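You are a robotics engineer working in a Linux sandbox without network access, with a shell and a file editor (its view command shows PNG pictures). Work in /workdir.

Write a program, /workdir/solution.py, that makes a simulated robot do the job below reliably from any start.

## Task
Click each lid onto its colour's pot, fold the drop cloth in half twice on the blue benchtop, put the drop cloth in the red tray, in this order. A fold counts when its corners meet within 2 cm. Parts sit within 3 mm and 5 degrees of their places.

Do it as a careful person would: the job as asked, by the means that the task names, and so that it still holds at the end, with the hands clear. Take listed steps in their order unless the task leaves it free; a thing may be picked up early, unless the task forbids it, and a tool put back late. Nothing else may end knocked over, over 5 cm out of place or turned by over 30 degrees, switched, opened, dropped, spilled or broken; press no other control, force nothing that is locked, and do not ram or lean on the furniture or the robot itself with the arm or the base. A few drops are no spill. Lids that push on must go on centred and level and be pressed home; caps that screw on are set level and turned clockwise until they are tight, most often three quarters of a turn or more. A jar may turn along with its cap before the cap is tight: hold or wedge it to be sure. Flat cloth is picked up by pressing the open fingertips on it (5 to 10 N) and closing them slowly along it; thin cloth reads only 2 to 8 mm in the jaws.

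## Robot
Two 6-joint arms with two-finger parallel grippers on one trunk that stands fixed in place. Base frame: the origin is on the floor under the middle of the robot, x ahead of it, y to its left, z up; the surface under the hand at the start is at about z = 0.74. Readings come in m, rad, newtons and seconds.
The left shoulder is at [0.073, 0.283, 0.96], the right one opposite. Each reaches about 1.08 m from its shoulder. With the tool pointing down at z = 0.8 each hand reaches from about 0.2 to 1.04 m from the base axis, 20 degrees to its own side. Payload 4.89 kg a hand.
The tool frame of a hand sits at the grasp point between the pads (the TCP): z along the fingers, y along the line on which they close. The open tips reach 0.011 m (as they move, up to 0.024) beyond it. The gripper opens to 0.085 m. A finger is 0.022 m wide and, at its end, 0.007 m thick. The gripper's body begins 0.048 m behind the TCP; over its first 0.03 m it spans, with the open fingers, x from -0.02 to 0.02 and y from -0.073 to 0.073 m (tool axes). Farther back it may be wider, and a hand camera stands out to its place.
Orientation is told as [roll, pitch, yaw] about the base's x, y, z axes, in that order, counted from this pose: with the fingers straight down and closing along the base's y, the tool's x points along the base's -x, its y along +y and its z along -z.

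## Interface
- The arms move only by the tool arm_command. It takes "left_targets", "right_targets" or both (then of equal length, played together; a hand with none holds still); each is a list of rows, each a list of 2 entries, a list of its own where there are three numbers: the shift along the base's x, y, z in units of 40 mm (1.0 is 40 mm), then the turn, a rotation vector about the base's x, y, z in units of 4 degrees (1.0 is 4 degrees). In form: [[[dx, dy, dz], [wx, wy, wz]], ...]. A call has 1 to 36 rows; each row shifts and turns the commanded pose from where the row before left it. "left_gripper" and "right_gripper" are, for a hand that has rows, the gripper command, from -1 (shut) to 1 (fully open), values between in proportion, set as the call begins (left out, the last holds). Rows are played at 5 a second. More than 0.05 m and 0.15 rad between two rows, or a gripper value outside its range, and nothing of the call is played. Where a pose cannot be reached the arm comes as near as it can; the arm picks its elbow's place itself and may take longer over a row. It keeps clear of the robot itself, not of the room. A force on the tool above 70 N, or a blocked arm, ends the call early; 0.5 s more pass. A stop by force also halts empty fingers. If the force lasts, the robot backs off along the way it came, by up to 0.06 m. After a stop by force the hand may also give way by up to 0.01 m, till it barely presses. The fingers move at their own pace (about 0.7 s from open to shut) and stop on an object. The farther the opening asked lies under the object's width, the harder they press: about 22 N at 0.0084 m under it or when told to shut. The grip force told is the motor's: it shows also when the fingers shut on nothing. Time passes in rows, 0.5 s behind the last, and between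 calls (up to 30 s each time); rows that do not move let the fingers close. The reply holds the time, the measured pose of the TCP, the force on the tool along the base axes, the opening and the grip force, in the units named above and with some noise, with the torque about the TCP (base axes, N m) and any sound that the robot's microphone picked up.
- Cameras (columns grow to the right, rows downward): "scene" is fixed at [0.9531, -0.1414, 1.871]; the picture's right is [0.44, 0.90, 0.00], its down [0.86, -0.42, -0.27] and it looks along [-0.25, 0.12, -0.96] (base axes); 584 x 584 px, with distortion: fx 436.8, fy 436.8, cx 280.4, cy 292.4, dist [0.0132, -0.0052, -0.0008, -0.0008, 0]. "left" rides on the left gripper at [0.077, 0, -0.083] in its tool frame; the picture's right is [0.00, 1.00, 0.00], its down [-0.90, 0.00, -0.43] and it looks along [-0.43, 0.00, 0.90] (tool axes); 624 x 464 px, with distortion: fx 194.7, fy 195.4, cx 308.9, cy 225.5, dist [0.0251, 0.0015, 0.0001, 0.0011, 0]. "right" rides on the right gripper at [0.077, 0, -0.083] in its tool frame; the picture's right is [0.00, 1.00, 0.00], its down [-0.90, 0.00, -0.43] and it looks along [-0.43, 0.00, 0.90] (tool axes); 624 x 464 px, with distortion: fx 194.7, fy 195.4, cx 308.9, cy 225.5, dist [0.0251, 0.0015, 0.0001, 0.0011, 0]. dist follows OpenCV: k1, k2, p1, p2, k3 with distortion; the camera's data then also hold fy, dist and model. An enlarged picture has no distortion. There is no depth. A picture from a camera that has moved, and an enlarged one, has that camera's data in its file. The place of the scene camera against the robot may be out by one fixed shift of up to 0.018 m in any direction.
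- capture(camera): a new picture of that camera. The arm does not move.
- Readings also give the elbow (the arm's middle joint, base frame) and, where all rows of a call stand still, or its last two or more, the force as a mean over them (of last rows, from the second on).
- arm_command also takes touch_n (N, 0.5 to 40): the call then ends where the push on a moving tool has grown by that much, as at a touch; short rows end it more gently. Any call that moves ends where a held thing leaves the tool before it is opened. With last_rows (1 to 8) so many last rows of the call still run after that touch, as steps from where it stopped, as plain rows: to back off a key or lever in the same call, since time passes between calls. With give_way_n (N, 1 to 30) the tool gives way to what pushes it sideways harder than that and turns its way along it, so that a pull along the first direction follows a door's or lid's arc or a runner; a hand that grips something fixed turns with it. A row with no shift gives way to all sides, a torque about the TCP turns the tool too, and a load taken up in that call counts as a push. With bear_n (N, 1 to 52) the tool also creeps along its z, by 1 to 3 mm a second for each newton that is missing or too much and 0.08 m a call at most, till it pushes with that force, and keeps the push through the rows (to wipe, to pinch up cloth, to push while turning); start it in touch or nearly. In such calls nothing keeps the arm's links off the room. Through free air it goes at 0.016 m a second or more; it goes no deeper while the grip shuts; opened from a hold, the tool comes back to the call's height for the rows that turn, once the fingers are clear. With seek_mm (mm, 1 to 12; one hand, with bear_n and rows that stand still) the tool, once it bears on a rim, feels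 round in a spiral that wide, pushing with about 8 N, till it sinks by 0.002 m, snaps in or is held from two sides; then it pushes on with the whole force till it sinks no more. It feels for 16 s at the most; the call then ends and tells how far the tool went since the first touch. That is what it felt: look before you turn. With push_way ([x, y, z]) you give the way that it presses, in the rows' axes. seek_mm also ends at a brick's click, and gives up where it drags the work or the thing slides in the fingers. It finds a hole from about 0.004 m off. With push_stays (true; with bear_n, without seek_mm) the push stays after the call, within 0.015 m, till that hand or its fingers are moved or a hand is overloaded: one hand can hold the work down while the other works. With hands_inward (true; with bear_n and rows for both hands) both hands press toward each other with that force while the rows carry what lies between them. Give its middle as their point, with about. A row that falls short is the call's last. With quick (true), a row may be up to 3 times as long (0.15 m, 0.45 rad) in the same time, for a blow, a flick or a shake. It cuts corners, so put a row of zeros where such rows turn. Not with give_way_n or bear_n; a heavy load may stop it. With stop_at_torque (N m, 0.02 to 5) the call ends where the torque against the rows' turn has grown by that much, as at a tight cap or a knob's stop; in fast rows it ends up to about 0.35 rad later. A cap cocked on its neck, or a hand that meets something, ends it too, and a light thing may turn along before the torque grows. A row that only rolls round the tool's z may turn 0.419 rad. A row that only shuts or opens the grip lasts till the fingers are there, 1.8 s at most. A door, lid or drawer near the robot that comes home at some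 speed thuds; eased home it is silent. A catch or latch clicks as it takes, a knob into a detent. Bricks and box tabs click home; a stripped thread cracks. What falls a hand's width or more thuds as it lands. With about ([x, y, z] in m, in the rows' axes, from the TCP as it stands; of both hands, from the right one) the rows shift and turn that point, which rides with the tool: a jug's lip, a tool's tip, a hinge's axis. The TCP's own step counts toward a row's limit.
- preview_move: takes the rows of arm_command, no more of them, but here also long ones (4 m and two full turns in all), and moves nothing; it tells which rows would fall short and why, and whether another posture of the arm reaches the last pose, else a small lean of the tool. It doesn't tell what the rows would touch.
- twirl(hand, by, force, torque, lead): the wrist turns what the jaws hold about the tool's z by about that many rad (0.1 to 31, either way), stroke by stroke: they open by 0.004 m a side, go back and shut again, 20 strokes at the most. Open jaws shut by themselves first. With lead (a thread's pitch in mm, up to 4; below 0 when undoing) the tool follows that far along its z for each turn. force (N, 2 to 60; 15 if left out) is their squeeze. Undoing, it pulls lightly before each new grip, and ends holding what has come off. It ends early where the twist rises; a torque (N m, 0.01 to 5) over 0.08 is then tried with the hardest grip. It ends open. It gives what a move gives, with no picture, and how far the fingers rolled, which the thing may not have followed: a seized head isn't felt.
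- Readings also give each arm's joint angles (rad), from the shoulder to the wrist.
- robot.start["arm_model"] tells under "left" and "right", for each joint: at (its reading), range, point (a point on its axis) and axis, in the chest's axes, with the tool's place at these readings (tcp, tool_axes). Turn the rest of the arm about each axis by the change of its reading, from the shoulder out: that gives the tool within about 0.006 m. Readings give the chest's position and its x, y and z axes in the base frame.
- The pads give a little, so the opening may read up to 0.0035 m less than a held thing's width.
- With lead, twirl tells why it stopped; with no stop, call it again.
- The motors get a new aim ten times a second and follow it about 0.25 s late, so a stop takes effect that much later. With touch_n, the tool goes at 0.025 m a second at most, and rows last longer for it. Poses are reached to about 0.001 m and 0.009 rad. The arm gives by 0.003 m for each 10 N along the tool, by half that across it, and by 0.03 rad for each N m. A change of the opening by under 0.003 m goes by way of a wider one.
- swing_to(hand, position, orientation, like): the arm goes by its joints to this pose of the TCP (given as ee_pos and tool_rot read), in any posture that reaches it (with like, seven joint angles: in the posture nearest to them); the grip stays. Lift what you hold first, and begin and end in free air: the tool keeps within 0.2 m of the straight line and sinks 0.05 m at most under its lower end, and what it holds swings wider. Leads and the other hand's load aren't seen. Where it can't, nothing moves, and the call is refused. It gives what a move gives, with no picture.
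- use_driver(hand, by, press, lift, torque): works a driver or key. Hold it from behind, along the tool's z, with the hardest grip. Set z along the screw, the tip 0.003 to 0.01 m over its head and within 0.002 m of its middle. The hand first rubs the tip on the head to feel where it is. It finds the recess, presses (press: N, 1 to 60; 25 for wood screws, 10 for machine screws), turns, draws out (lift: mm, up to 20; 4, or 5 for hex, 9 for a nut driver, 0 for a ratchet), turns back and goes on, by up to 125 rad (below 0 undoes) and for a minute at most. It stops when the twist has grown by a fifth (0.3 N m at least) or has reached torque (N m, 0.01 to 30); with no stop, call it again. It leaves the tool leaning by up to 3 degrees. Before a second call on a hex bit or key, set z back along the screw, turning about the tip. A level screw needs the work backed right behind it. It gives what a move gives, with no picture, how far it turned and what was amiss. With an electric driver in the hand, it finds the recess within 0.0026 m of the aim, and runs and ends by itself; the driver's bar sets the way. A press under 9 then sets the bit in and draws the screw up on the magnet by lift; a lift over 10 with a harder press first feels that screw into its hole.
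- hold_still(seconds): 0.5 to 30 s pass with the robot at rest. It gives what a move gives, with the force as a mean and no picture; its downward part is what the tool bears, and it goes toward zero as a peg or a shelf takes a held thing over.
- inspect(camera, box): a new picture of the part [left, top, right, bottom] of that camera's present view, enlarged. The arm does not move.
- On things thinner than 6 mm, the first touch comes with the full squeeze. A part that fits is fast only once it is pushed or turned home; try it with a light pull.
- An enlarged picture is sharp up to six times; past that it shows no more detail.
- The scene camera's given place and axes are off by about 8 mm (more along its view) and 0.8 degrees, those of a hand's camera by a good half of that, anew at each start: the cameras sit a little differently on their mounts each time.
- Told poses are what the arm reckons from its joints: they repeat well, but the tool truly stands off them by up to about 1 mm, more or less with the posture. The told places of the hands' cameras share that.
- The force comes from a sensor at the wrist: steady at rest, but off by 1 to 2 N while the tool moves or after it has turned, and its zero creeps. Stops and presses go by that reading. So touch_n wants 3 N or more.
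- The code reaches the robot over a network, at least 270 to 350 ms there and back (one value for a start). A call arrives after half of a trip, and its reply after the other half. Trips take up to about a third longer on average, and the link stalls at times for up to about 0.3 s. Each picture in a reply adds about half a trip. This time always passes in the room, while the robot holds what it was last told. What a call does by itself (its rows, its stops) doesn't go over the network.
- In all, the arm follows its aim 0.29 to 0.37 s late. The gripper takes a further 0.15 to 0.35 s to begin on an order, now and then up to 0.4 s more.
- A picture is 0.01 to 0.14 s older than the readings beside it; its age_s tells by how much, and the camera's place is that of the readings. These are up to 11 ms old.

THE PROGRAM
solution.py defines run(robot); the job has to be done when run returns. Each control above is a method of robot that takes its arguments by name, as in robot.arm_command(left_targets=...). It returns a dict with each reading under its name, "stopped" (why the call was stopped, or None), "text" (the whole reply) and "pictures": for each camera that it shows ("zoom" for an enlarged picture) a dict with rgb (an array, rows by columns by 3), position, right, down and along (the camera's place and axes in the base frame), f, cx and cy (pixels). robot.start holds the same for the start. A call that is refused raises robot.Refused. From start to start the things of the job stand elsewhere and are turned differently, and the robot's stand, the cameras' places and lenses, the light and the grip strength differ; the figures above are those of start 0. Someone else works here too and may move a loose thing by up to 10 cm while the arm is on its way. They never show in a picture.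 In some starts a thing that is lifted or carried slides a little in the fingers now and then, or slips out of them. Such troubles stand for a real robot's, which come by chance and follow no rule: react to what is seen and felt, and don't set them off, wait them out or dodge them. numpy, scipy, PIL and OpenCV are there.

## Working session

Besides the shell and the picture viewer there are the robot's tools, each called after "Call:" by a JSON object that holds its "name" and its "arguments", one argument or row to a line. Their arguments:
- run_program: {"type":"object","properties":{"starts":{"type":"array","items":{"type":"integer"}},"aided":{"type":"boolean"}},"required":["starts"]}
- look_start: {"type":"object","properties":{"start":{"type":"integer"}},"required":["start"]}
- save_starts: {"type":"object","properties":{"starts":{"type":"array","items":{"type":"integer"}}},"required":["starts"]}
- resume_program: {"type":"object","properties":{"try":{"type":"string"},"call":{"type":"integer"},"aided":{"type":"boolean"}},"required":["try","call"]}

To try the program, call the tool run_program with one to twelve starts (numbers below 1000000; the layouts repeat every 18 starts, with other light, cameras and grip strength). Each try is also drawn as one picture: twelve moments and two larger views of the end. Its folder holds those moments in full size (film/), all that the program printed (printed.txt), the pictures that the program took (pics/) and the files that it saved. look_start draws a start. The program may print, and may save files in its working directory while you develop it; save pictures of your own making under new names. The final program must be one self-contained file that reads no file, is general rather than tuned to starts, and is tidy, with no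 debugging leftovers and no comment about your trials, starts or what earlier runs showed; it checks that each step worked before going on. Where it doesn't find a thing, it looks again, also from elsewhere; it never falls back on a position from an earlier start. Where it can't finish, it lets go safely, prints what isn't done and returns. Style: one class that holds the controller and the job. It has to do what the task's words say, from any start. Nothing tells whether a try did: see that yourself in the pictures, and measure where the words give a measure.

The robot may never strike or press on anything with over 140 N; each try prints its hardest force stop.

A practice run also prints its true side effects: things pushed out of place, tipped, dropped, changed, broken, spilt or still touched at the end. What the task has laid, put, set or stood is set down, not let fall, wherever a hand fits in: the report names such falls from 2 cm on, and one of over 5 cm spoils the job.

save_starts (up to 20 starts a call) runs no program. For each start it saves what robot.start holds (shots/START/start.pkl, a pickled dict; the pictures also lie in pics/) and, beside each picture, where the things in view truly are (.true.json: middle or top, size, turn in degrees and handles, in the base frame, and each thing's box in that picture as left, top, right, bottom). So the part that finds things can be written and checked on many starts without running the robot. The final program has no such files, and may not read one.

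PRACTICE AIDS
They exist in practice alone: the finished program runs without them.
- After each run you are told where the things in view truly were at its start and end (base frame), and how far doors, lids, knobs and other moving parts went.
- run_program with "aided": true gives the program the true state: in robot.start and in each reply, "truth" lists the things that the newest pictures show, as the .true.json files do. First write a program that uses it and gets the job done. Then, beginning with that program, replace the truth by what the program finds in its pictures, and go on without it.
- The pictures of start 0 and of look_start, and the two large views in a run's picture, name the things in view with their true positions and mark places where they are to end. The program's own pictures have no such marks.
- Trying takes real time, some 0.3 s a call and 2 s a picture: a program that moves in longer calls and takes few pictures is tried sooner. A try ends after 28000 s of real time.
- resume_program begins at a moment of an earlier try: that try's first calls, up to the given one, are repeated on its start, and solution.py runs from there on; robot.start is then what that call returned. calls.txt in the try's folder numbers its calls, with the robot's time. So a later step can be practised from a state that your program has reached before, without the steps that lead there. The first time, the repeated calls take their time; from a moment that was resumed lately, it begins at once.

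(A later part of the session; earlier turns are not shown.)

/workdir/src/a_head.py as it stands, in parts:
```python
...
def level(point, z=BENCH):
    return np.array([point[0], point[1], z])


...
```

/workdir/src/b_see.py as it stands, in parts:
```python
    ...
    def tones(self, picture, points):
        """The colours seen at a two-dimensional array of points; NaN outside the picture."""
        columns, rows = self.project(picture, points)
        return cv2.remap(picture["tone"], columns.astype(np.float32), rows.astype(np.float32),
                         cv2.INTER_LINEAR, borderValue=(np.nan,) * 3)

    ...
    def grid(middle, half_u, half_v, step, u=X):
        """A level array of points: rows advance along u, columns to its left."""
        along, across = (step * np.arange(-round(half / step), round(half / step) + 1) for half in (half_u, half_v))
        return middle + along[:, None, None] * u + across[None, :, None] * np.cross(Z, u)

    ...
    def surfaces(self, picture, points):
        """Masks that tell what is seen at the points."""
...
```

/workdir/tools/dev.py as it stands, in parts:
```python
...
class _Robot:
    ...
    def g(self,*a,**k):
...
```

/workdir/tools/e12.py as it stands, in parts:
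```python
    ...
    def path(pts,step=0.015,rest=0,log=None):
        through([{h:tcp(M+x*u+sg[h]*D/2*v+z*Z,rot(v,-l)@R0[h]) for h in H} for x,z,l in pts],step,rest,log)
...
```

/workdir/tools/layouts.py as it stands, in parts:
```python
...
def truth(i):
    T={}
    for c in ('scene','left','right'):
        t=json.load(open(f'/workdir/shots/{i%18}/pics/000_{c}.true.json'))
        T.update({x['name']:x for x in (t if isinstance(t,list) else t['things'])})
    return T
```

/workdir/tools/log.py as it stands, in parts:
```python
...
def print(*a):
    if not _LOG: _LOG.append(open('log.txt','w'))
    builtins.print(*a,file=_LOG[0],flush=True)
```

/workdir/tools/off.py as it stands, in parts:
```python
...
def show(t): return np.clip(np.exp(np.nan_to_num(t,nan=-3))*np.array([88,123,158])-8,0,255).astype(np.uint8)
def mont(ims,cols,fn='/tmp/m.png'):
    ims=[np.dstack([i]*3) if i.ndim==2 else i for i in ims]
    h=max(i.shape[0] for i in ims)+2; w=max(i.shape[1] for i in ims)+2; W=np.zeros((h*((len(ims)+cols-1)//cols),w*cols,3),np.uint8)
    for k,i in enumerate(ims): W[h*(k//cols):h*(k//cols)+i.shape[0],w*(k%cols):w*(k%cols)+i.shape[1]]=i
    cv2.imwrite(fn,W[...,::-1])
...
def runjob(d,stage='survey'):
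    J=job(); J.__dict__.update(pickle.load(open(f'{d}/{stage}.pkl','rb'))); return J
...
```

```bash
cd /workdir && cat tools/e12.py
```

```text
def reach_of(op): return np.interp(op,[0,0.021,0.042,0.051,0.064,0.085],[0.0242,0.0245,0.0225,0.021,0.0182,0.011])
def run(robot):
    V=variant(); b=C(robot); H=('left','right'); G=V.get
    def look():
        for cam in ('right','scene','left'):
            b.cap(cam)
            if b.T('drop cloth'): return b.corners()
    tray=b.T('cloth tray')
    c=b.corners(); b.mid=mid=c.mean(0); xb=b.T('blue benchtop')['top'][0]-0.35
    iFL,iFR,iNL,iNR=[int(np.argmax((c[:,:2]-mid[:2])@s)) for s in ([1,1],[1,-1],[-1,1],[-1,-1])]
    FL,FR,NL,NR=[flat(c[i]) for i in (iFL,iFR,iNL,iNR)]
    v=unit(NL-NR); u=np.cross(v,Z); yaw=np.degrees(np.arctan2(u[1],u[0]))
    tip=lambda h: b.pose(h)[0]+b.pose(h)[1][:,2]*TIP
    def hold(H,n,g,**kw): b.play({h:[b.cmd[h]]*n for h in H},{} if g is None else {h:g for h in H},**kw)
    def mm(d): return np.round(1000*np.array([u,v,Z])@d).astype(int).tolist()
    def gaps(tag,c,pairs): print('GAP',tag,[mm(c[i]-c[j]) for i,j in pairs],b.T('drop cloth')['top_z'],b.T('drop cloth')['lies_open'],time.strftime('%H:%M:%S'))
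    sg={'left':1,'right':-1}; iF={'left':iFL,'right':iFR}; iN={'left':iNL,'right':iNR}
    def GH(k,d): 
        x=G(k,d); return dict(zip(H,x if isinstance(x,list) else [x,x]))
    def pinch(P,R0,op,f,z,more=0):
        H=list(P)
        b.multi({h:tcp(P[h]+0.04*Z,R0[h]) for h in H},g=op,rest=2)
        f0={h:b.r[h+'_force'][2] for h in H}
        b.multi({h:tcp(P[h]+(z+reach_of(op)-TIP)*Z,R0[h]) for h in H},step=0.01,rest=1,log='above')
        for h in H:
            hold([h],2,None,bear_n=max(1,f+f0[h]),push_way=[0,0,-1],log='bear')
            if more:
                for g,d in ((0.035,more*0.25),(0.02,more*0.75)):
                    b.cmd[h]=b.pose(h); Rn=rot(u,d)@b.cmd[h][1]
                    b.play({h:b.line(b.cmd[h],tcp(tip(h),Rn),n=3)},{h:g},bear_n=max(1,f+f0[h]),push_way=[0,0,-1],log='more')
            hold([h],2,0.0005,bear_n=max(1,f+f0[h]),push_way=[0,0,-1],log='close')
        for h in H: b.cmd[h]=b.pose(h)
        b.multi({h:(b.cmd[h][0]+0.012*Z,R0[h]) for h in H},g=0,step=0.005,rest=1,log='lift')
        for h in H: b.cmd[h]=b.pose(h)
        print('GRIP',[(h,b.r[h+'_opening'],b.r[h+'_finger_force']) for h in H])
        return all(b.r[h+'_opening']>0.0005 for h in H)
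    def through(poses,step=0.015,rest=0,log=None):
        H=list(poses[0]); paths={h:[] for h in H}
        for T in poses:
            A={h:paths[h][-1] if paths[h] else b.cmd[h] for h in H}
            n=max(len(b.line(A[h],T[h],step)) for h in H)
            for h in H: paths[h]+=b.line(A[h],T[h],n=n)
        b.play({h:paths[h]+[paths[h][-1]]*rest for h in H},log=log)
    ins=G('in',0.034); op=ins+0.008; s=G('s',0.035); diag=G('diag',0)
    if diag:
        turn={h:sg[h]*45 for h in H}; off={h:lambda d,h=h:d*unit(u-sg[h]*v) for h in H}
    else:
        turn={h:-sg[h]*90 for h in H}; off={h:lambda d,h=h:d*u-sg[h]*s*v for h in H}
    R0={h:att(yaw+turn[h]) for h in H}
    if not pinch({h:flat(c[iN[h]])+off[h](ins-op/2) for h in H},R0,op,7,0.001): return
    M=flat((tip('left')+tip('right'))/2); D=np.linalg.norm(tip('left')-tip('right'))-0.004
    def path(pts,step=0.015,rest=0,log=None):
        through([{h:tcp(M+x*u+sg[h]*D/2*v+z*Z,rot(v,-l)@R0[h]) for h in H} for x,z,l in pts],step,rest,log)
    Lh=0.297-(0.015 if diag else ins)
    path([(0.04,0.1,0),(0.08,Lh+0.02,0)],0.025)
    M=flat([xb+0.065,M[1]+0.03]); u=np.array([1.,0,0]); v=np.cross(Z,u); R0={h:att(turn[h]) for h in H}
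    path([(0,Lh+0.02,0),(0.02,Lh,0),(0.06,Lh-0.02,0),(0.18,Lh-0.13,10),(0.14,0.11,10)],0.014); c=look()
    v=unit(flat(c[iFL])-flat(c[iFR])); u=np.cross(v,Z); yaw=np.degrees(np.arctan2(u[1],u[0])); R0={h:att(yaw+turn[h]) for h in H}
    print('REL landed',mm(flat((c[iFL]+c[iFR])/2)-M),round(yaw,1),'D',D)
    M=flat((c[iFL]+c[iFR])/2)+(ins-0.002)*u; ze=GH('zend',0.028); ro=GH('roll1',0)
    through([{h:tcp(M+x*u+sg[h]*D/2*v+max(z,ze[h])*Z,rot(v,-ro[h])@R0[h]) for h in H} for x,z in [(0.05,0.075),(0.01,0.04),(0,0.025),(0,0)]],0.012,rest=1,log='down')
    b.play({h:b.line(b.cmd[h],(b.cmd[h][0]-u*op/2,b.cmd[h][1]),n=3) for h in H},{h:op+0.01 for h in H},log='open')
    b.multi({h:(b.cmd[h][0]+0.06*Z,b.cmd[h][1]) for h in H},step=0.02)
    b.multi({'left':(np.array([0.55,0.55,0.98]),att()),'right':(b.cmd['right'][0]+0.1*Z-0.08*u,att())})
    b.mid=M+0.05*u; c=look(); gaps('1',c,[(iNL,iFL),(iNR,iFR)])
    # second fold
    h='right'; ins=G('in2',0.04); op=ins+0.008; al=G('al',0.062)
    R=rot(u,-G('tilt',3.5))@att(yaw)
    if not pinch({h:flat(c[iFL])+al*u-(ins-op/2)*v},{h:R},op,G('f2',8),0.001): return
    c=look(); P=flat(tip(h)); print('REL2',[mm(c[i]-tip(h)) for i in (iFL,iNL)])
    Q=flat(c[iFR])+al*u+(ins+G('short',0.002))*v; L=np.linalg.norm(Q-P); ze=G('zend2',0.025); r1=G('roll',35)
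    def at(t): return tcp(P+(Q-P)*(0.5*(1-np.cos(t*np.pi))/2+0.5*t)+Z*(0.012+(ze-0.012)*t+G('hgt',0.42)*L*np.sin(t*np.pi)),rot(u,np.interp(t,[0,0.3,0.8,1],[0,0,r1,r1]))@att(yaw))
    b.play({h:[at(t) for t in np.linspace(0,1,29)[1:]]},log='down')
    hold([h],1,0.035,log='open')
    R=b.cmd[h][1]; p=b.cmd[h][0]
    through([{h:(p-0.04*v+0.01*Z,R)},{h:(p-0.05*v+0.06*Z,R)}],0.012)
    b.multi({h:(b.cmd[h][0]-0.1*u,att(yaw))},g=0.085)
    c=look(); gaps('2',c,[(iNR,iFR),(iNL,iFR),(iFL,iFR)])
    def pat(tag):
        P=flat(c[iFR],c[iFR][2])+0.016*u+0.016*v; R=att(np.degrees(np.arctan2(u[1],u[0])))
        b.multi({h:tcp(P+0.06*Z,R)},g=0.012); b.multi({h:tcp(P+0.001*Z,R)},step=0.01,rest=3,log='pat'); b.multi({h:tcp(P+0.08*Z,R)},step=0.02)
        gaps(tag,look(),[(iNR,iFR),(iNL,iFR),(iFL,iFR)])
    # to the tray
    tests=G('tests')
    for k,(al,ins,out,tilt,f,more) in enumerate(tests):
        op=ins+out
        R=rot(u,tilt)@att(yaw); e=min(c@v)-c[iFR]@v
        pinch({h:flat(c[iFR])+al*u+(e+ins-op/2)*v},{h:R},op,f,0.002,more)
        P=flat(tip(h)); b.multi({h:tcp(P+0.015*v+0.06*Z,att(yaw))},step=0.012); c=look(); print('REL3',tests[k],b.r[h+'_opening'],[mm(c[i]-tip(h))[1:] for i in (iFR,iNR,iNL,iFL)])
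        if k==len(tests)-1: break
        b.multi({h:tcp(P+0.025*Z,att(yaw))},step=0.012)
        b.play({h:b.line(b.cmd[h],(b.cmd[h][0]-v*0.02,b.cmd[h][1]),n=3)},{h:op},log='open')
        b.multi({h:(b.cmd[h][0]+0.05*Z,att(yaw))},step=0.015); c=look(); gaps('again',c,[(iNR,iFR),(iNL,iFR),(iFL,iFR)])
    Lh=0.198-ins
    ty=(tray['yaw']+180)%180-90; tu=np.array([np.cos(np.radians(ty)),np.sin(np.radians(ty)),0]); tv=np.cross(Z,tu); T=flat(tray['top'])
    through([{h:tcp(P+0.04*v+0.09*Z,att(yaw))},{h:tcp(P+0.09*v+(Lh+0.07)*Z,att(yaw))}],log='up')
    u,v=-tv,tu; R=att(ty-90); E=T+(al-0.074)*u+(ins-0.099)*v
    through([{h:tcp(E+x*v+z*Z,rot(u,r)@R)} for x,z,r in [(Lh,Lh+0.07,20),(Lh-0.01,Lh+0.02,20),(Lh-0.06,Lh-0.02,0),(0.01,0.04,0),(0,0.028,0)]],0.014,rest=1,log='down')
    b.play({h:b.line(b.cmd[h],(b.cmd[h][0]-v*0.02,b.cmd[h][1]),n=3)},{h:op},log='open')
    b.multi({h:(b.cmd[h][0]+0.1*Z,R)},step=0.015,g=0.06)
    c=look(); gaps('3',c,[(iNR,iFR),(iNL,iFR),(iFL,iFR)]); print('MID',mm(b.T('drop cloth')['centre']-T))
    pat('patted')
```

```bash
cd /workdir && for s in 208 211 216 220; do echo == $s; sed -n '/=> close_pots/,$p' runs/021_start$s/log.txt | grep -E "CLOTH|=> (bare|fold|put|strip|lower)|Error" | cut -c1-200; done
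```

```text
== 208
145 inspect right CLOTH [[755, 166, 1], [780, -230, 1], [1077, -208, 1], [1052, 179, 1]] top 0.75
149 inspect right CLOTH [[755, 166, 1], [780, -230, 1], [1077, -208, 1], [1052, 179, 1]] top 0.75
=> strip_place [0.736, -0.0115, 0.74] 
160 inspect left CLOTH [[870, 184, 108], [868, -202, 108], [746, -208, 1], [749, 188, 1]] top 0.863
161 inspect right CLOTH [[870, 184, 108], [868, -202, 108], [746, -208, 1], [749, 188, 1]] top 0.863
=> lower_edge {'left': [0.746, 0.1884, 0.74], 'right': [0.742, -0.2084, 0.74]} 
168 inspect right CLOTH [[750, 186, 4], [744, -205, 4], [746, -208, 1], [749, 188, 1]] top 0.754
=> fold_once None call 168 00:06:21
178 capture left CLOTH [[751, 122, 106], [744, -191, 4], [746, -194, 1], [757, 128, 99]] top 0.846
=> bare_share 1.0 
184 capture left CLOTH [[749, -8, 168], [744, -191, 4], [746, -194, 1], [755, -3, 160]] top 0.908
191 inspect right CLOTH [[744, -195, 11], [740, -190, 2], [746, -194, 1], [745, -190, 13]] top 0.76
=> fold_again None call 191 00:08:17
194 inspect right CLOTH [[744, -195, 11], [740, -190, 2], [746, -194, 1], [745, -190, 13]] top 0.76
204 capture right CLOTH [[746, -119, 98], [741, -191, 1], [746, -195, 1], [745, -108, 102]] top 0.842
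=> bare_share 0.0 
210 inspect right CLOTH [[741, -203, 8], [740, -192, 1], [746, -196, 1], [741, -200, 9]] top 0.758
220 capture right CLOTH [[747, -134, 99], [739, -195, 1], [745, -199, 1], [742, -121, 101]] top 0.842
=> bare_share 0.0 
226 inspect right CLOTH [[738, -215, 1], [739, -195, 1], [745, -199, 1], [737, -212, 7]] top 0.757
236 capture right CLOTH [[745, -146, 99], [738, -204, 1], [744, -207, 1], [752, -104, 104]] top 0.845
=> bare_share 0.0 
242 inspect right CLOTH [[736, -227, 1], [737, -204, 1], [743, -207, 1], [735, -225, 2]] top 0.755
252 capture right CLOTH [[764, -172, 80], [744, -221, 1], [750, -221, 1], [766, -171, 81]] top 0.852
=> bare_share 0.0 
258 inspect right CLOTH [[742, -249, 1], [743, -221, 2], [749, -221, 1], [743, -254, 3]] top 0.764
    raise RuntimeError("the four layers could not be picked up together")
RuntimeError: the four layers could not be picked up together
== 211
138 inspect right CLOTH [[622, 144, 1], [652, -252, 1], [948, -227, 1], [919, 160, 1]] top 0.751
141 inspect right CLOTH [[622, 144, 1], [652, -252, 1], [948, -227, 1], [919, 160, 1]] top 0.751
=> strip_place [0.644, 0.0078, 0.74] 
152 inspect left CLOTH [[777, 201, 109], [776, -182, 108], [648, -189, 1], [656, 207, 1]] top 0.864
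153 inspect right CLOTH [[777, 201, 109], [776, -182, 108], [648, -189, 1], [656, 207, 1]] top 0.864
=> lower_edge {'left': [0.656, 0.2041, 0.74], 'right': [0.648, -0.1894, 0.74]} 
161 inspect right CLOTH [[654, 203, 4], [647, -188, 5], [646, -189, 1], [656, 208, 1]] top 0.755
=> fold_once None call 161 00:06:45
171 capture left CLOTH [[654, 140, 105], [646, -172, 5], [645, -173, 1], [664, 145, 98]] top 0.845
=> bare_share 1.0 
174 capture left CLOTH [[650, 6, 162], [646, -172, 5], [645, -173, 1], [658, 11, 157]] top 0.902
181 inspect right CLOTH [[640, -173, 9], [641, -172, 3], [645, -173, 1], [646, -169, 13]] top 0.76
=> fold_again None call 181 00:08:36
184 inspect right CLOTH [[640, -173, 9], [641, -172, 3], [645, -173, 1], [646, -169, 13]] top 0.76
195 capture right CLOTH [[643, -93, 97], [643, -171, 2], [646, -172, 1], [647, -79, 100]] top 0.84
=> bare_share 0.0 
201 inspect right CLOTH [[637, -179, 5], [642, -172, 2], [646, -173, 1], [640, -178, 11]] top 0.759
211 capture right CLOTH [[644, -82, 98], [648, -106, 86], [645, -176, 1], [650, -78, 109]] top 0.849
=> bare_share 0.0 
217 inspect right CLOTH [[636, -190, 4], [641, -180, 3], [644, -179, 1], [638, -189, 9]] top 0.759
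227 capture right CLOTH [[639, -113, 99], [641, -186, 2], [644, -185, 1], [642, -96, 101]] top 0.842
=> bare_share 0.0 
233 inspect right CLOTH [[635, -203, 3], [641, -186, 3], [643, -185, 1], [636, -202, 7]] top 0.756
243 capture right CLOTH [[640, -117, 98], [641, -191, 3], [643, -190, 1], [645, -105, 109]] top 0.849
=> bare_share 0.0045 
249 inspect right CLOTH [[632, -220, 1], [640, -191, 3], [643, -190, 1], [634, -220, 3]] top 0.757
    raise RuntimeError("the four layers could not be picked up together")
RuntimeError: the four layers could not be picked up together
== 216
136 capture scene CLOTH [[633, 135, 1], [614, -262, 1], [911, -273, 1], [930, 115, 1]] top 0.751
139 inspect right CLOTH [[633, 135, 1], [614, -262, 1], [911, -273, 1], [930, 115, 1]] top 0.751
142 inspect right CLOTH [[633, 135, 1], [614, -262, 1], [911, -273, 1], [930, 115, 1]] top 0.751
=> strip_place [0.644, -0.0436, 0.74] 
153 inspect left CLOTH [[775, 149, 108], [774, -232, 109], [656, -242, 1], [656, 155, 1]] top 0.865
154 inspect right CLOTH [[775, 149, 108], [774, -232, 109], [656, -242, 1], [656, 155, 1]] top 0.865
=> lower_edge {'left': [0.653, 0.1548, 0.74], 'right': [0.653, -0.2411, 0.74]} 
161 inspect right CLOTH [[657, 152, 4], [652, -238, 2], [656, -242, 1], [656, 155, 1]] top 0.755
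=> fold_once None call 161 00:06:11
170 capture right CLOTH [[657, 89, 108], [652, -220, 2], [656, -224, 1], [666, 96, 100]] top 0.848
=> bare_share 1.0 
173 capture right CLOTH [[653, -53, 169], [652, -220, 2], [656, -224, 1], [661, -42, 160]] top 0.909
179 inspect right CLOTH [[653, -229, 8], [649, -220, 1], [656, -224, 1], [655, -225, 12]] top 0.762
=> fold_again None call 179 00:07:53
182 inspect right CLOTH [[653, -229, 8], [649, -220, 1], [656, -224, 1], [655, -225, 12]] top 0.762
192 capture right CLOTH [[655, -137, 99], [653, -157, 83], [658, -155, 83], [657, -133, 107]] top 0.847
=> bare_share 1.0 
196 capture right CLOTH [[842, -336, 237], [830, -343, 217], [840, -327, 32], [843, -341, 251]] top 0.991
207 inspect right CLOTH [[671, -369, 5], [711, -418, 5], [809, -340, 5], [669, -372, 6]] top 0.772
=> put_in_tray None 
== 220
153 inspect right CLOTH [[701, 16, 1], [728, -380, 1], [1025, -356, 1], [998, 31, 1]] top 0.75
156 inspect right CLOTH [[701, 16, 1], [728, -380, 1], [1025, -356, 1], [998, 31, 1]] top 0.75
=> strip_place [0.6883, -0.1464, 0.74] 
167 inspect left CLOTH [[820, 46, 109], [819, -332, 109], [722, -341, 1], [734, 31, 1]] top 0.864
168 inspect right CLOTH [[820, 46, 109], [819, -332, 109], [722, -341, 1], [734, 31, 1]] top 0.864
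=> lower_edge {'left': [0.6953, 0.0521, 0.74], 'right': [0.7173, -0.3428, 0.74]} 
175 inspect right CLOTH [[699, 47, 1], [706, -331, 2], [722, -341, 1], [726, 22, 2]] top 0.759
=> fold_once None call 175 00:06:37
184 capture right CLOTH [[723, 10, 95], [700, -313, 2], [717, -322, 1], [732, -8, 68]] top 0.842
=> bare_share 1.0 
187 capture right CLOTH [[720, -128, 166], [700, -313, 2], [717, -322, 1], [731, -135, 140]] top 0.906
193 inspect right CLOTH [[696, -317, 15], [697, -313, 1], [717, -322, 1], [705, -300, 11]] top 0.778
=> fold_again None call 193 00:08:08
196 inspect right CLOTH [[696, -317, 15], [697, -313, 1], [717, -322, 1], [705, -300, 11]] top 0.778
206 capture right CLOTH [[700, -236, 94], [697, -318, 2], [717, -326, 1], [709, -237, 91]] top 0.835
=> bare_share 0.0 
212 inspect right CLOTH [[694, -327, 6], [695, -318, 1], [717, -327, 1], [703, -319, 7]] top 0.766
222 capture right CLOTH [[697, -248, 97], [695, -320, 2], [715, -329, 1], [706, -249, 91]] top 0.838
=> bare_share 0.0 
228 inspect right CLOTH [[692, -337, 1], [694, -321, 1], [715, -330, 1], [700, -328, 4]] top 0.764
238 capture right CLOTH [[698, -256, 99], [701, -274, 79], [716, -342, 1], [704, -256, 97]] top 0.84
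=> bare_share 0.3537 
244 inspect right CLOTH [[693, -357, 1], [695, -336, 1], [716, -344, 1], [699, -351, 3]] top 0.764
254 capture right CLOTH [[697, -262, 92], [695, -338, 1], [714, -345, 1], [702, -264, 98]] top 0.84
=> bare_share 0.0862 
260 inspect right CLOTH [[691, -360, 1], [693, -338, 1], [714, -346, 1], [694, -352, 3]] top 0.763
    raise RuntimeError("the four layers could not be picked up together")
RuntimeError: the four layers could not be picked up together
```

```bash
cd /workdir && ls -t tools | tr '\n' ' '; echo; ls runs | tr '\n' ' '; echo; for f in tools/e[5-9].py tools/e1[01].py; do echo "--- $f"; grep -n -i -A7 "to the tray" $f | cut -c1-260; done
```

```text
off.py dev.py e14.py layouts.py e13.py queue.json e12.py e11.py sum.sh e10.py base0.py sel.py e9.py e8.py e7.py e6.py reach.py e5.py log.py e4.py cl.py e3.py pr.sh e2.py e1.py mont.py 
002_start0 003_start0 004_start0 005_start0 006_start1 007_start1 007_start19 007_start37 008_start1 008_start109 008_start127 008_start19 008_start37 008_start55 008_start73 008_start91 009_start1 009_start13 009_start14 009_start16 009_start2 009_start9 010_start1 010_start12 010_start13 010_start19 010_start31 010_start8 011_start1 011_start13 011_start16 011_start19 011_start31 011_start34 011_start37 011_start49 012_start1 012_start19 012_start37 012_start55 012_start73 012_start91 013_start1 013_start19 013_start37 013_start55 013_start73 013_start91 014_start1 014_start19 014_start37 014_start55 014_start73 014_start91 015_start1 015_start19 015_start37 015_start55 015_start73 015_start91 016_start0 016_start1 016_start16 016_start19 016_start8 016_start91 017_start1 017_start16 017_start19 017_start34 017_start37 017_start55 018_start182 018_start183 018_start184 018_start186 018_start187 018_start188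 018_start189 018_start190 018_start192 018_start197 019_start201 019_start202 019_start205 019_start206 019_start208 019_start209 019_start211 019_start215 020_start182 020_start184 020_start205 020_start206 020_start216 020_start221 021_start205 021_start208 021_start211 021_start216 021_start220 021_start228 
--- tools/e5.py
--- tools/e6.py
64:    # to the tray
65-    NR=flat(c[iNR]); ins=G('in3',0.05); op=G('op3',0.04); al=G('al3',0.07)
66-    R0={h:att(yaw,G('lean3',10))}
67-    if not pinch({h:NR+al*u+(ins-op/2)*v},R0,op,G('f3',10),0.012): return
68-    P=flat(tip(h))
69-    ty=(tray['yaw']+180)%180-90; tu=np.array([np.cos(np.radians(ty)),np.sin(np.radians(ty)),0]); tv=np.cross(Z,tu); T=flat(tray['top'])
70-    b.multi({h:tcp(P+0.11*v+0.15*Z,R0[h])},step=0.015); b.multi({h:tcp(P+0.11*v+0.23*Z,R0[h])},step=0.015,log='up'); b.scene('hang')
71-    R2=rot(tv,-20)@att(ty-90); T=T+(al-0.075)*-tv
--- tools/e7.py
--- tools/e8.py
--- tools/e9.py
--- tools/e10.py
72:    # to the tray
73-    ins=G('in3',0.05); op=ins+0.012; al=G('al3',0.03)
74-    R=rot(u,G('tilt3',6))@att(yaw)
75-    if not pinch({h:flat(c[iFR])+al*u+(ins-op/2)*v},{h:R},op,G('f3',10),0.012): return
76-    P=flat(tip(h)); Lh=0.198-ins
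77-    ty=(tray['yaw']+180)%180-90; tu=np.array([np.cos(np.radians(ty)),np.sin(np.radians(ty)),0]); tv=np.cross(Z,tu); T=flat(tray['top'])
78-    through([{h:tcp(P+0.04*v+0.09*Z,att(yaw))},{h:tcp(P+0.09*v+(Lh+0.07)*Z,att(yaw))}],log='up'); c=look(); print('REL3',[mm(c[i]-tip(h)) for i in (iFR,iNR,iNL,iFL)])
79-    u,v=-tv,tu; R=att(ty-90); E=T+(al-0.074)*u+(ins-0.099)*v
--- tools/e11.py
```

```bash
cd /workdir && grep -n -A12 "def variant" tools/base0.py; cat tools/layouts.py | head -30; cat tools/mont.py; ./py -c "
from tools.layouts import truth
import numpy as np
for i in range(18):
    T=truth(i); T={t['name']:t for t in T} if isinstance(T,list) else T
    f=lambda n:(np.round(T[n].get('centre',T[n].get('top'))[:2],3).tolist(),T[n].get('yaw')) if n in T else None
    L=[t['centre'] for n,t in T.items() if n.endswith('lid')]
    print(i,'bench',round(T['blue benchtop']['top'][0]-.35,3),round(T['blue benchtop']['top'][1],3),'cloth',f('drop cloth'),'tray',f('cloth tray'),'pots',f('paint pot set'),'lid ymin',round(min(l[1] for l in L),3) if L else None)
"
```

```text
import pickle,json,numpy as np
def truth(i):
    T={}
    for c in ('scene','left','right'):
        t=json.load(open(f'/workdir/shots/{i%18}/pics/000_{c}.true.json'))
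        T.update({x['name']:x for x in (t if isinstance(t,list) else t['things'])})
    return T
import sys
from PIL import Image, ImageDraw
out=sys.argv[1]; cols=int(sys.argv[2]); scale=float(sys.argv[3]); fs=sys.argv[4:]
ims=[Image.open(f).convert('RGB') for f in fs]
ims=[i.resize((int(i.width*scale),int(i.height*scale)),Image.LANCZOS) for i in ims]
w=max(i.width for i in ims); h=max(i.height for i in ims)
W=Image.new('RGB',(w*cols,h*((len(ims)+cols-1)//cols)))
for k,i in enumerate(ims):
    ImageDraw.Draw(i).text((3,3),fs[k].split('/')[-1],fill=(255,255,0))
    W.paste(i,(w*(k%cols),h*(k//cols)))
W.save(out)
0 bench 0.585 -0.05 cloth ([0.773, -0.071], None) tray ([0.765, -0.428], -79.0) pots ([0.865, 0.285], -90.0) lid ymin 0.161
1 bench 0.585 -0.05 cloth ([0.79, -0.09], None) tray ([0.901, -0.447], -88.0) pots ([0.865, 0.285], -90.0) lid ymin 0.209
2 bench 0.585 -0.15 cloth ([0.8, -0.178], None) tray ([0.89, -0.566], -109.0) pots ([0.865, 0.185], -90.0) lid ymin 0.095
3 bench 0.635 0.05 cloth ([0.863, 0.008], None) tray ([0.959, -0.366], -94.0) pots None lid ymin 0.166
4 bench 0.635 -0.15 cloth ([0.864, -0.172], None) tray ([0.792, -0.543], -86.0) pots ([0.915, 0.185], -90.0) lid ymin -0.08
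5 bench 0.585 -0.05 cloth ([0.819, -0.074], None) tray ([0.815, -0.475], -100.0) pots ([0.865, 0.285], -90.0) lid ymin 0.136
6 bench 0.635 -0.05 cloth ([0.903, -0.096], None) tray ([0.873, -0.472], -88.0) pots ([0.915, 0.285], -90.0) lid ymin 0.167
7 bench 0.685 0.05 cloth ([0.882, 0.008], None) tray ([0.92, -0.372], -107.0) pots None lid ymin 0.25
8 bench 0.585 0.05 cloth ([0.764, 0.006], None) tray ([0.785, -0.374], -104.0) pots ([0.865, 0.385], -90.0) lid ymin 0.23
9 bench 0.585 -0.15 cloth ([0.82, -0.191], None) tray ([0.876, -0.541], -86.0) pots ([0.865, 0.185], -90.0) lid ymin 0.08
10 bench 0.685 0.0 cloth ([0.917, -0.023], None) tray ([0.886, -0.409], -81.0) pots None lid ymin 0.19
11 bench 0.635 0.0 cloth ([0.85, -0.028], None) tray ([0.845, -0.408], -114.0) pots ([0.915, 0.335], -90.0) lid ymin 0.223
12 bench 0.585 -0.1 cloth ([0.764, -0.133], None) tray ([0.875, -0.538], -99.0) pots ([0.865, 0.235], -90.0) lid ymin 0.105
13 bench 0.585 0.0 cloth ([0.786, -0.043], None) tray ([0.896, -0.389], -111.0) pots ([0.865, 0.335], -90.0) lid ymin 0.2
14 bench 0.585 -0.1 cloth ([0.826, -0.143], None) tray ([0.842, -0.507], -88.0) pots ([0.865, 0.235], -90.0) lid ymin 0.093
15 bench 0.585 -0.15 cloth ([0.809, -0.193], None) tray ([0.853, -0.557], -88.0) pots ([0.865, 0.185], -90.0) lid ymin 0.009
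16 bench 0.585 -0.15 cloth ([0.784, -0.201], None) tray ([0.762, -0.546], -91.0) pots ([0.865, 0.185], -90.0) lid ymin 0.067
17 bench 0.585 -0.05 cloth ([0.86, -0.08], None) tray ([0.788, -0.458], -91.0) pots ([0.865, 0.285], -90.0) lid ymin 0.148
```

```bash
cd /workdir && ls runs/021_start220/pics | grep png | tail -22 | tr '\n' ' '; sed -n '156,176p' runs/021_start220/calls.txt | cut -c1-150;  sed -n '/=> close_pots/,/=> fold_once/p' runs/021_start220/log.txt | cut -c1-230
```

```text
161_zoom.png 165_zoom.png 171_zoom.png 179_zoom.png 180_zoom.png 183_zoom.png 187_zoom.png 199_zoom.png 200_zoom.png 208_zoom.png 218_right.png 221_right.png 228_zoom.png 231_zoom.png 242_right.png 249_zoom.png 259_right.png 266_zoom.png 277_right.png 283_zoom.png 294_right.png 300_zoom.png 156 271.8 s inspect
157 277.5 s arm_command
158 279.0 s arm_command
159 280.9 s arm_command
160 282.2 s arm_command
161 284.1 s arm_command
162 285.4 s arm_command
163 287.3 s arm_command
164 289.0 s arm_command
165 292.3 s arm_command
166 299.6 s arm_command
167 299.9 s inspect
168 300.4 s inspect
169 304.0 s arm_command
170 306.1 s arm_command
171 307.8 s arm_command
172 312.5 s arm_command
173 312.8 s preview_move
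174 317.5 s arm_command
175 317.8 s inspect
176 318.3 s preview_move
=> close_pots None call 150 00:04:09
152 267.2  r n12 [0.7649, -0.5482, 1.0121] F[-0.3, 0.6, 0.3] op 0.0000 
153 inspect right CLOTH [[701, 16, 1], [728, -380, 1], [1025, -356, 1], [998, 31, 1]] top 0.75
=> find_tray [[0.6604, -0.6593], [0.6456, -0.4484], [0.9264, -0.4287], [0.9412, -0.6396]] 
155 271.6  r n13 [0.8345, -0.1728, 1.0127] F[-0.2, -0.1, -0.4] op 0.0000 
156 inspect right CLOTH [[701, 16, 1], [728, -380, 1], [1025, -356, 1], [998, 31, 1]] top 0.75
=> find_cloth [[0.7294, -0.3845], [0.7007, 0.0149], [1.0025, 0.0328], [1.0317, -0.3595]] 
157 277.5  l n20 [0.7162, -0.0203, 0.8013] F[-3.8, -0.8, 2.4] op 0.0425 r n20 [0.7401, -0.3483, 0.8022] F[0.9, -0.6, 0.1] op 0.0425 
158 279.0  l n3 [0.7161, -0.0207, 0.8017] F[-3.5, -1.5, 2.4] op 0.0425 r n3 [0.74, -0.3482, 0.8022] F[0.7, -0.4, 0.0] op 0.0425 
159 280.9  l n5 [0.7162, -0.0207, 0.7638] F[-3.7, -0.9, 2.6] op 0.0425 r n5 [0.74, -0.3483, 0.7642] F[0.4, -0.3, 0.5] op 0.0425 
160 282.2 {'bear_n': 9.4} l n2 [0.7163, -0.0206, 0.7633] F[-4.0, -2.0, 7.4] op 0.0429 
161 284.1 {'bear_n': 9.4} l n2 [0.7171, -0.0207, 0.7652] F[-2.0, -2.4, 9.1] op 0.0023 
162 285.4 {'bear_n': 7.0} r n2 [0.7407, -0.348, 0.7636] F[0.5, 0.2, 6.8] op 0.0429 
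163 287.3 {'bear_n': 7.0} r n2 [0.7408, -0.3483, 0.7659] F[2.6, 0.2, 7.9] op 0.0023 
164 289.0  l n4 [0.7163, -0.0204, 0.7727] F[-3.4, -2.0, 2.0] op 0.0023 r n4 [0.7399, -0.3479, 0.7741] F[0.6, 0.3, -0.6] op 0.0023 
=> pinch True 
=> strip_place [0.6883, -0.1464, 0.74] 
165 292.3  l n12 [0.7656, -0.0184, 1.0524] F[-3.5, -1.4, 1.9] op 0.0023 r n12 [0.7894, -0.3435, 1.0527] F[0.8, 0.1, -0.1] op 0.0023 
166 299.6  l n32 [0.8231, 0.0159, 0.8739] F[-2.9, -1.9, 2.8] op 0.0023 r n32 [0.8239, -0.3095, 0.8734] F[0.6, 0.0, -0.3] op 0.0023 
167 inspect left CLOTH [[820, 46, 109], [819, -332, 109], [722, -341, 1], [734, 31, 1]] top 0.864
168 inspect right CLOTH [[820, 46, 109], [819, -332, 109], [722, -341, 1], [734, 31, 1]] top 0.864
=> lower_edge {'left': [0.6953, 0.0521, 0.74], 'right': [0.7173, -0.3428, 0.74]} 
169 304.0  l n13 [0.7283, 0.0187, 0.7922] F[-3.5, -1.7, 2.4] op 0.0023 r n13 [0.7476, -0.3065, 0.7926] F[1.2, 0.0, -0.2] op 0.0023 
170 306.1  l n3 [0.7069, 0.017, 0.7921] F[-3.6, -1.7, 2.4] op 0.0530 r n3 [0.7266, -0.3072, 0.7923] F[1.1, -0.6, 0.0] op 0.0530 
171 307.8  l n4 [0.7068, 0.0171, 0.8519] F[-3.9, -1.7, 1.8] op 0.0530 r n4 [0.726, -0.3072, 0.8521] F[0.5, -0.2, -0.6] op 0.0530 
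172 312.5  l n19 [0.4193, 0.5499, 1.0239] F[-1.5, 0.3, -1.2] op 0.0530 
174 317.5  r n16 [0.7511, -0.1418, 1.0132] F[-0.1, 0.6, -0.1] op 0.0000 
175 inspect right CLOTH [[699, 47, 1], [706, -331, 2], [722, -341, 1], [726, 22, 2]] top 0.759
=> find_cloth [[0.711, -0.3443], [0.705, 0.0569], [0.8507, 0.0612], [0.8637, -0.3408]] 
=> fold_once None call 175 00:06:37
```

```bash
cd /workdir && grep -rn -A10 "def variant" tools/*.py | head -14; d=runs/021_start220/pics; python3 tools/mont.py /tmp/m.png 2 0.8 $d/187_zoom.png $d/199_zoom.png $d/200_zoom.png $d/208_zoom.png
```

```text
tools/cl.py:3:def variant():
tools/cl.py-4-    import fcntl
tools/cl.py-5-    with open('/workdir/tools/queue.json','r+') as f:
tools/cl.py-6-        fcntl.flock(f,fcntl.LOCK_EX)
tools/cl.py-7-        q=json.load(f); v=q.pop(0); f.seek(0); f.truncate(); json.dump(q,f)
tools/cl.py-8-    print('VARIANT',v,time.strftime('%H:%M:%S')); return v
tools/cl.py-9-def unit(v): v=np.array(v,float); return v/np.linalg.norm(v)
tools/cl.py-10-def rot(axis,deg): return Rot.from_rotvec(unit(axis)*np.radians(deg)).as_matrix()
tools/cl.py-11-def tcp(tip,R): return (np.array(tip)-TIP*R[:,2],R)
tools/cl.py-12-def flat(p,z=0.74): return np.array([p[0],p[1],z])
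tools/cl.py-13-class C(B):
```

View /tmp/m.png

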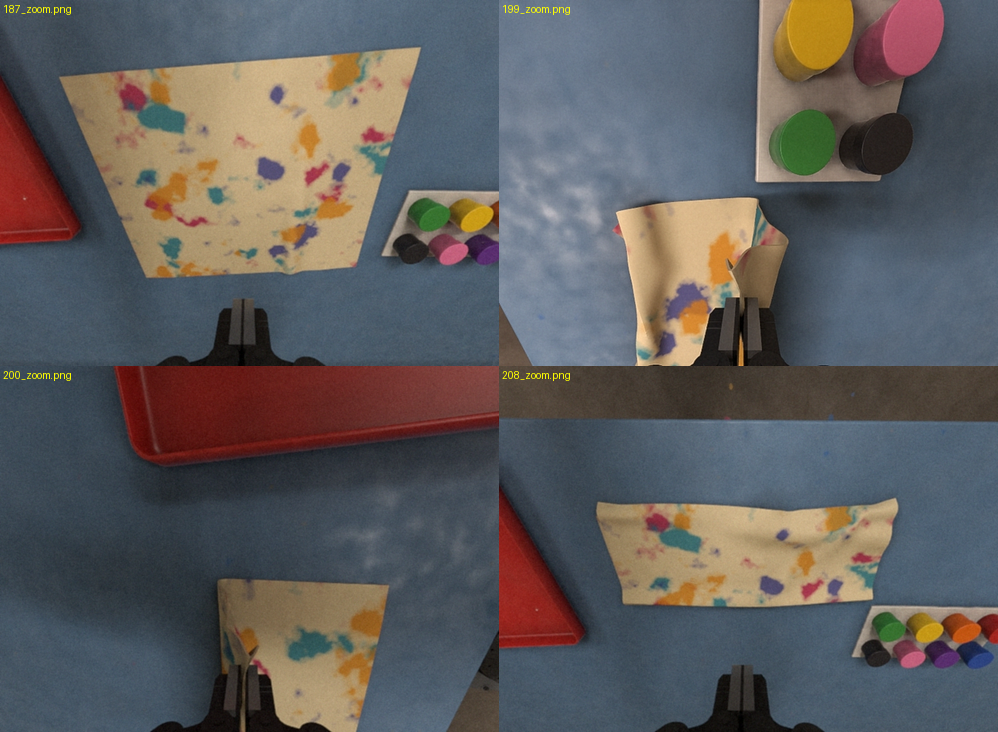

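```bash
cd /workdir && cat > /tmp/a.py <<'E'
from tools.off import *
d='runs/021_start220'; J=runjob(d,'close_pots'); ims=[]
for f,cam,C,mid in (('199_zoom','left',[[820,46,109],[734,31,1]],[.78,.02,.7415]),('200_zoom','right',[[819,-332,109],[722,-341,1]],[.78,-.31,.7415]),('208_zoom','right',[[699,47,1],[726,22,2]],[.78,.02,.7415]),('187_zoom','right',[[998,31,1]],[.96,-.02,.7415])):
    p=pic(J,f'{d}/pics/{f}.png',cam); g=J.grid(np.array(mid),.11,.11,.0005); im=show(J.tones(p,g)).copy()
    for c in C:
        if c[2]<10: cv2.circle(im,(int((c[1]/1000-g[0,0,1])/.0005),int((c[0]/1000-g[0,0,0])/.0005)),4,(255,0,0),1)
    ims.append(im)
mont(ims,2)
E
./py /tmp/a.py
```

```text
(no output)
```

View /tmp/m.png

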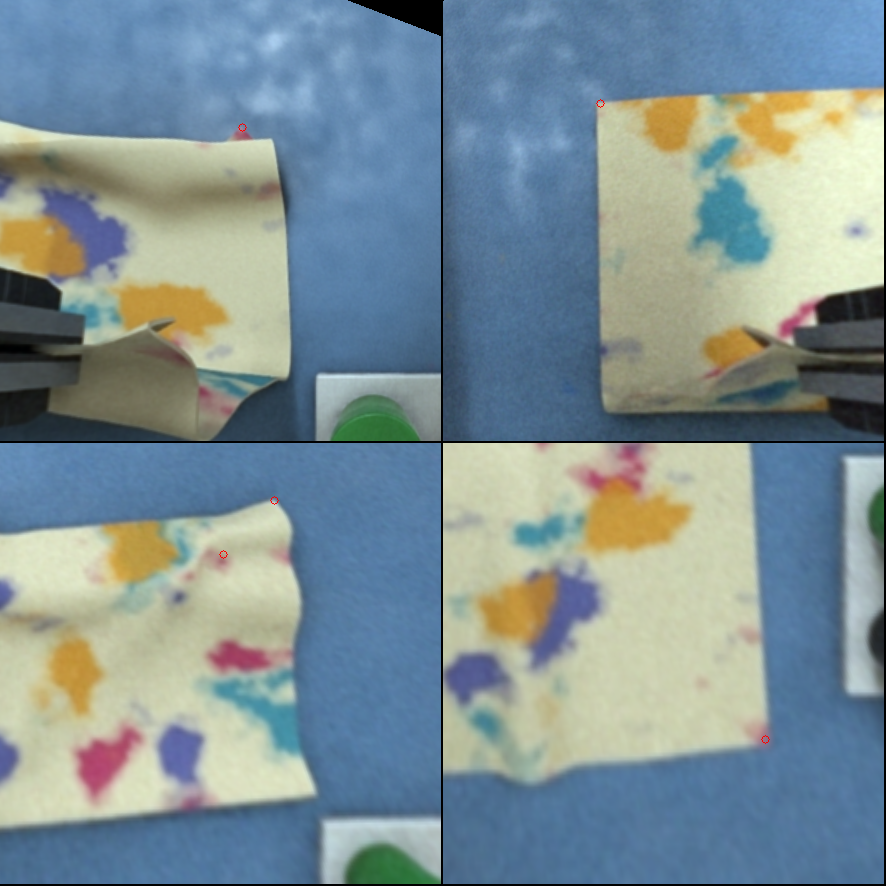

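```bash
cd /workdir && ls runs/021_start228/pics | grep png | tr '\n' ' '; head -8 runs/021_start228/log.txt | cut -c1-200; cat > /tmp/a.py <<'E'
from tools.off import *
d='runs/021_start228'; J=job(); ims=[]
fs=sorted(glob.glob(d+'/pics/*_scene.png'))
p=pic(J,fs[-1],'scene'); g=J.grid(S.level([1.0,0.0]),.7,1.1,.004); M=J.surfaces(p,g); t=J.tones(p,g)
ims=[p['rgb'],show(t),np.dstack([M['cream'],M['tray'],M['bench']]).astype(np.uint8)*255]
z=sorted(glob.glob(d+'/pics/*_zoom.png'))
p=pic(J,z[2],'right'); M=J.surfaces(p,g);ims+=[np.dstack([M['cream'],M['tray'],M['bench']]).astype(np.uint8)*255]
mont(ims,2)
E
./py /tmp/a.py
```

```text
000_left.png 000_right.png 000_scene.png 002_scene.png 005_zoom.png 008_scene.png 011_zoom.png 015_zoom.png 018_zoom.png 023_zoom.png START 23:58:01
1 3.6  l n14 [0.4199, 0.55, 1.0238] F[1.0, -0.4, -0.2] op 0.0851 r n14 [0.4196, -0.55, 1.0245] F[0.5, 0.3, -0.6] op 0.0851 
2 capture scene 
=> find_bench None 
3 preview every row is in reach
4 8.8  r n12 [0.7489, -0.4948, 1.0692] F[-0.9, 0.0, -0.1] op 0.0000 
5 inspect right 
=> find_bench [[0.5747, -0.8037], [0.5801, 0.1361], [1.301, 0.132], [1.2956, -0.8078]] 
```

View /tmp/m.png

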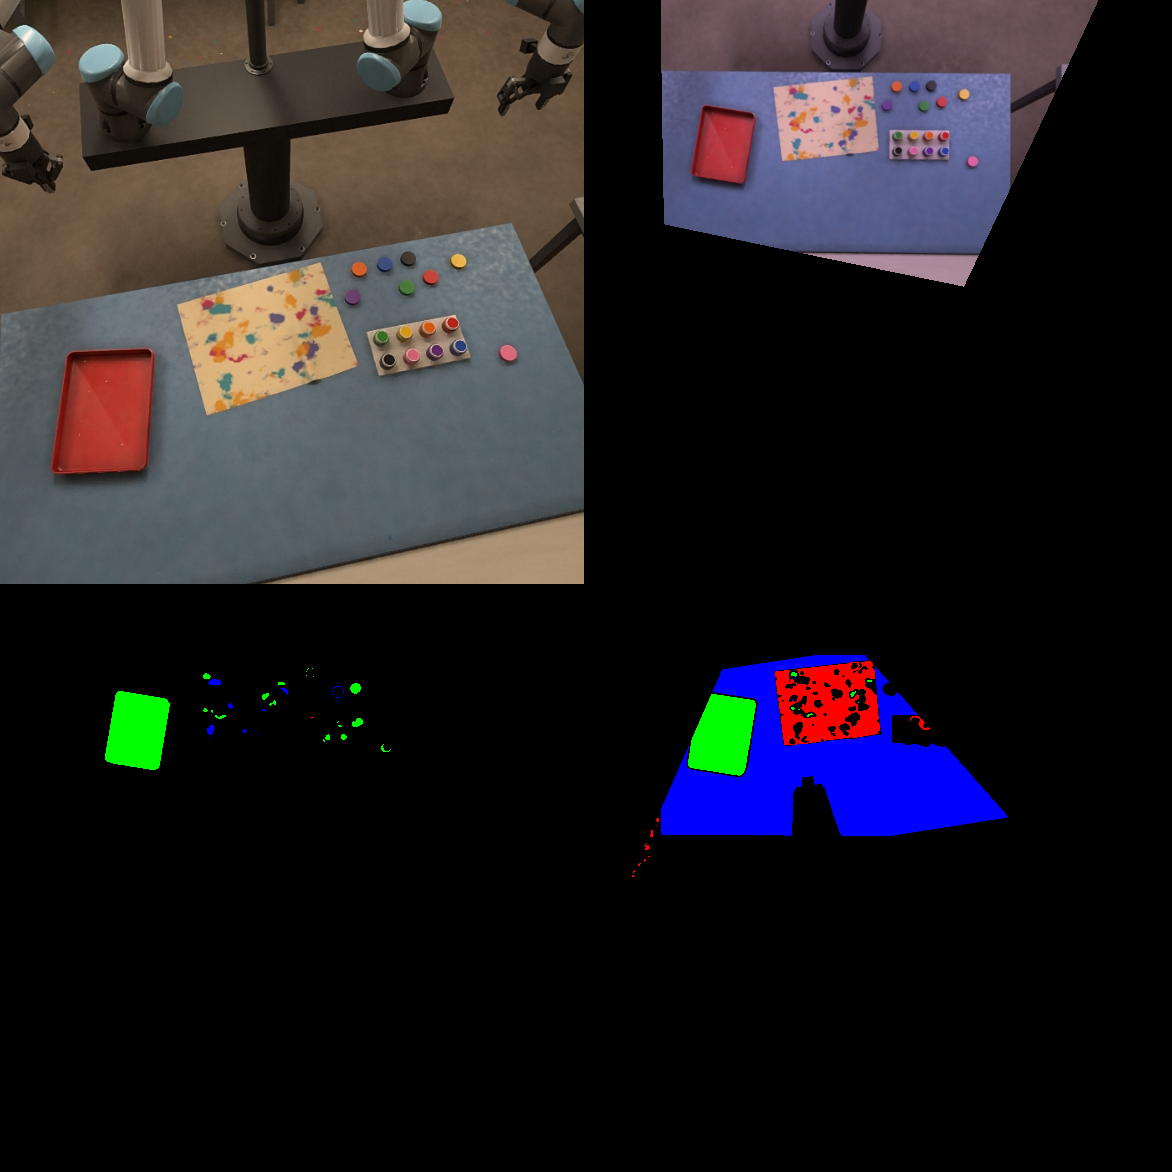

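```bash
cd /workdir && cat > /tmp/a.py <<'E'
from tools.off import *
from scipy import ndimage
def ref(f,new=True):
    log=np.log(cv2.GaussianBlur(cv2.imread(f)[...,::-1].astype(np.float32),(0,0),.6)+8); some=cv2.blur(log,(3,3))[::3,::3].reshape(-1,3); b=some[:,2]-some[:,0]
    if new: counts,steps=np.histogram(b,np.arange(0,1.0,0.02),weights=np.exp(8*np.minimum(b,.35)))
    else: counts,steps=np.histogram(b,np.arange(.26,.9,.02))
    c=steps[np.argmax(ndimage.gaussian_filter1d(counts,1))]+.01; a=np.abs(b-c); r=np.median(some[a<=a.min()+.04],axis=0); return np.array([r.mean(),r[2]-r[0],r[1]-r[0]])
seen=set(); A=[]
for d in sorted(glob.glob('runs/0*')+glob.glob('shots/*')):
    s=d.split('start')[-1].split('/')[-1]
    if s in seen or not os.path.exists(d+'/pics/000_scene.png'): continue
    seen.add(s); A.append([ref(f'{d}/pics/000_{c}.png')[1] for c in('scene','left','right')])
A=np.array(A); print(len(A),np.percentile(A,[0,5,50,95,100],axis=0))
for d in ['runs/021_start205','runs/021_start220','runs/021_start228']:
    fs=sorted(glob.glob(d+'/pics/*.png')); print(d,' '.join('%.2f/%.2f%s'%(r[0],r[1],'!' if abs(r-ref(f,0)).max()>.03 else '') for f in fs for r in [ref(f)]))
E
./py /tmp/a.py
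```

```text
50 [[0.1568 0.2416 0.2308]
 [0.2179 0.2845 0.2635]
 [0.3481 0.3517 0.3435]
 [0.4622 0.4545 0.432 ]
 [0.514  0.4634 0.5195]]
runs/021_start205 4.85/0.35 4.87/0.34 4.73/0.33 4.78/0.34 4.77/0.34 4.67/0.33 4.53/0.33 4.51/0.35 4.59/0.35 4.68/0.32 4.53/0.34 4.59/0.34 4.77/0.34 4.77/0.34 4.65/0.33 4.65/0.34 4.53/0.35 4.56/0.34 4.53/0.34 4.50/0.35 4.53/0.35 4.61/0.34 4.49/0.34 4.39/0.34 4.55/0.35 4.66/0.36 4.52/0.35 4.52/0.34 4.42/0.34 4.48/0.35 4.45/0.35 4.46/0.33 4.65/0.33 4.65/0.34 4.55/0.34 4.64/0.34 4.50/0.33 4.53/0.33 4.59/0.34 4.80/0.35 4.91/0.33 4.56/0.35 4.68/0.33 4.87/0.34 4.77/0.35 4.89/0.34 4.61/0.35 4.83/0.33 4.67/0.35 4.90/0.33 4.67/0.35
runs/021_start220 4.95/0.29 4.88/0.33 4.77/0.29 4.78/0.30 4.77/0.30 4.63/0.29 4.64/0.26 4.67/0.27 4.69/0.29 4.32/0.31! 4.37/0.31 4.42/0.31 4.77/0.30 4.77/0.30 4.67/0.29 4.63/0.29 4.63/0.30! 4.68/0.28 4.66/0.31 4.68/0.29 4.68/0.30 4.55/0.27 4.81/0.31 4.71/0.30 4.75/0.31 4.59/0.29 4.72/0.30! 4.70/0.30 4.74/0.30! 4.83/0.31 4.62/0.29 4.68/0.29 4.63/0.29 4.60/0.31 4.72/0.29 4.68/0.29 4.63/0.29 4.51/0.31 4.58/0.33 4.71/0.28 4.38/0.31 4.57/0.33 4.80/0.33 4.67/0.33 4.59/0.33 4.54/0.33 4.72/0.33 4.54/0.33 4.76/0.33 4.53/0.33 4.78/0.33 4.60/0.33 4.81/0.33 4.58/0.33
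runs/021_start228 4.75/0.34 4.81/0.33 4.61/0.16! 4.65/0.16! 4.63/0.31 4.65/0.16! 4.55/0.31 4.61/0.31 4.64/0.33 4.61/0.33
```

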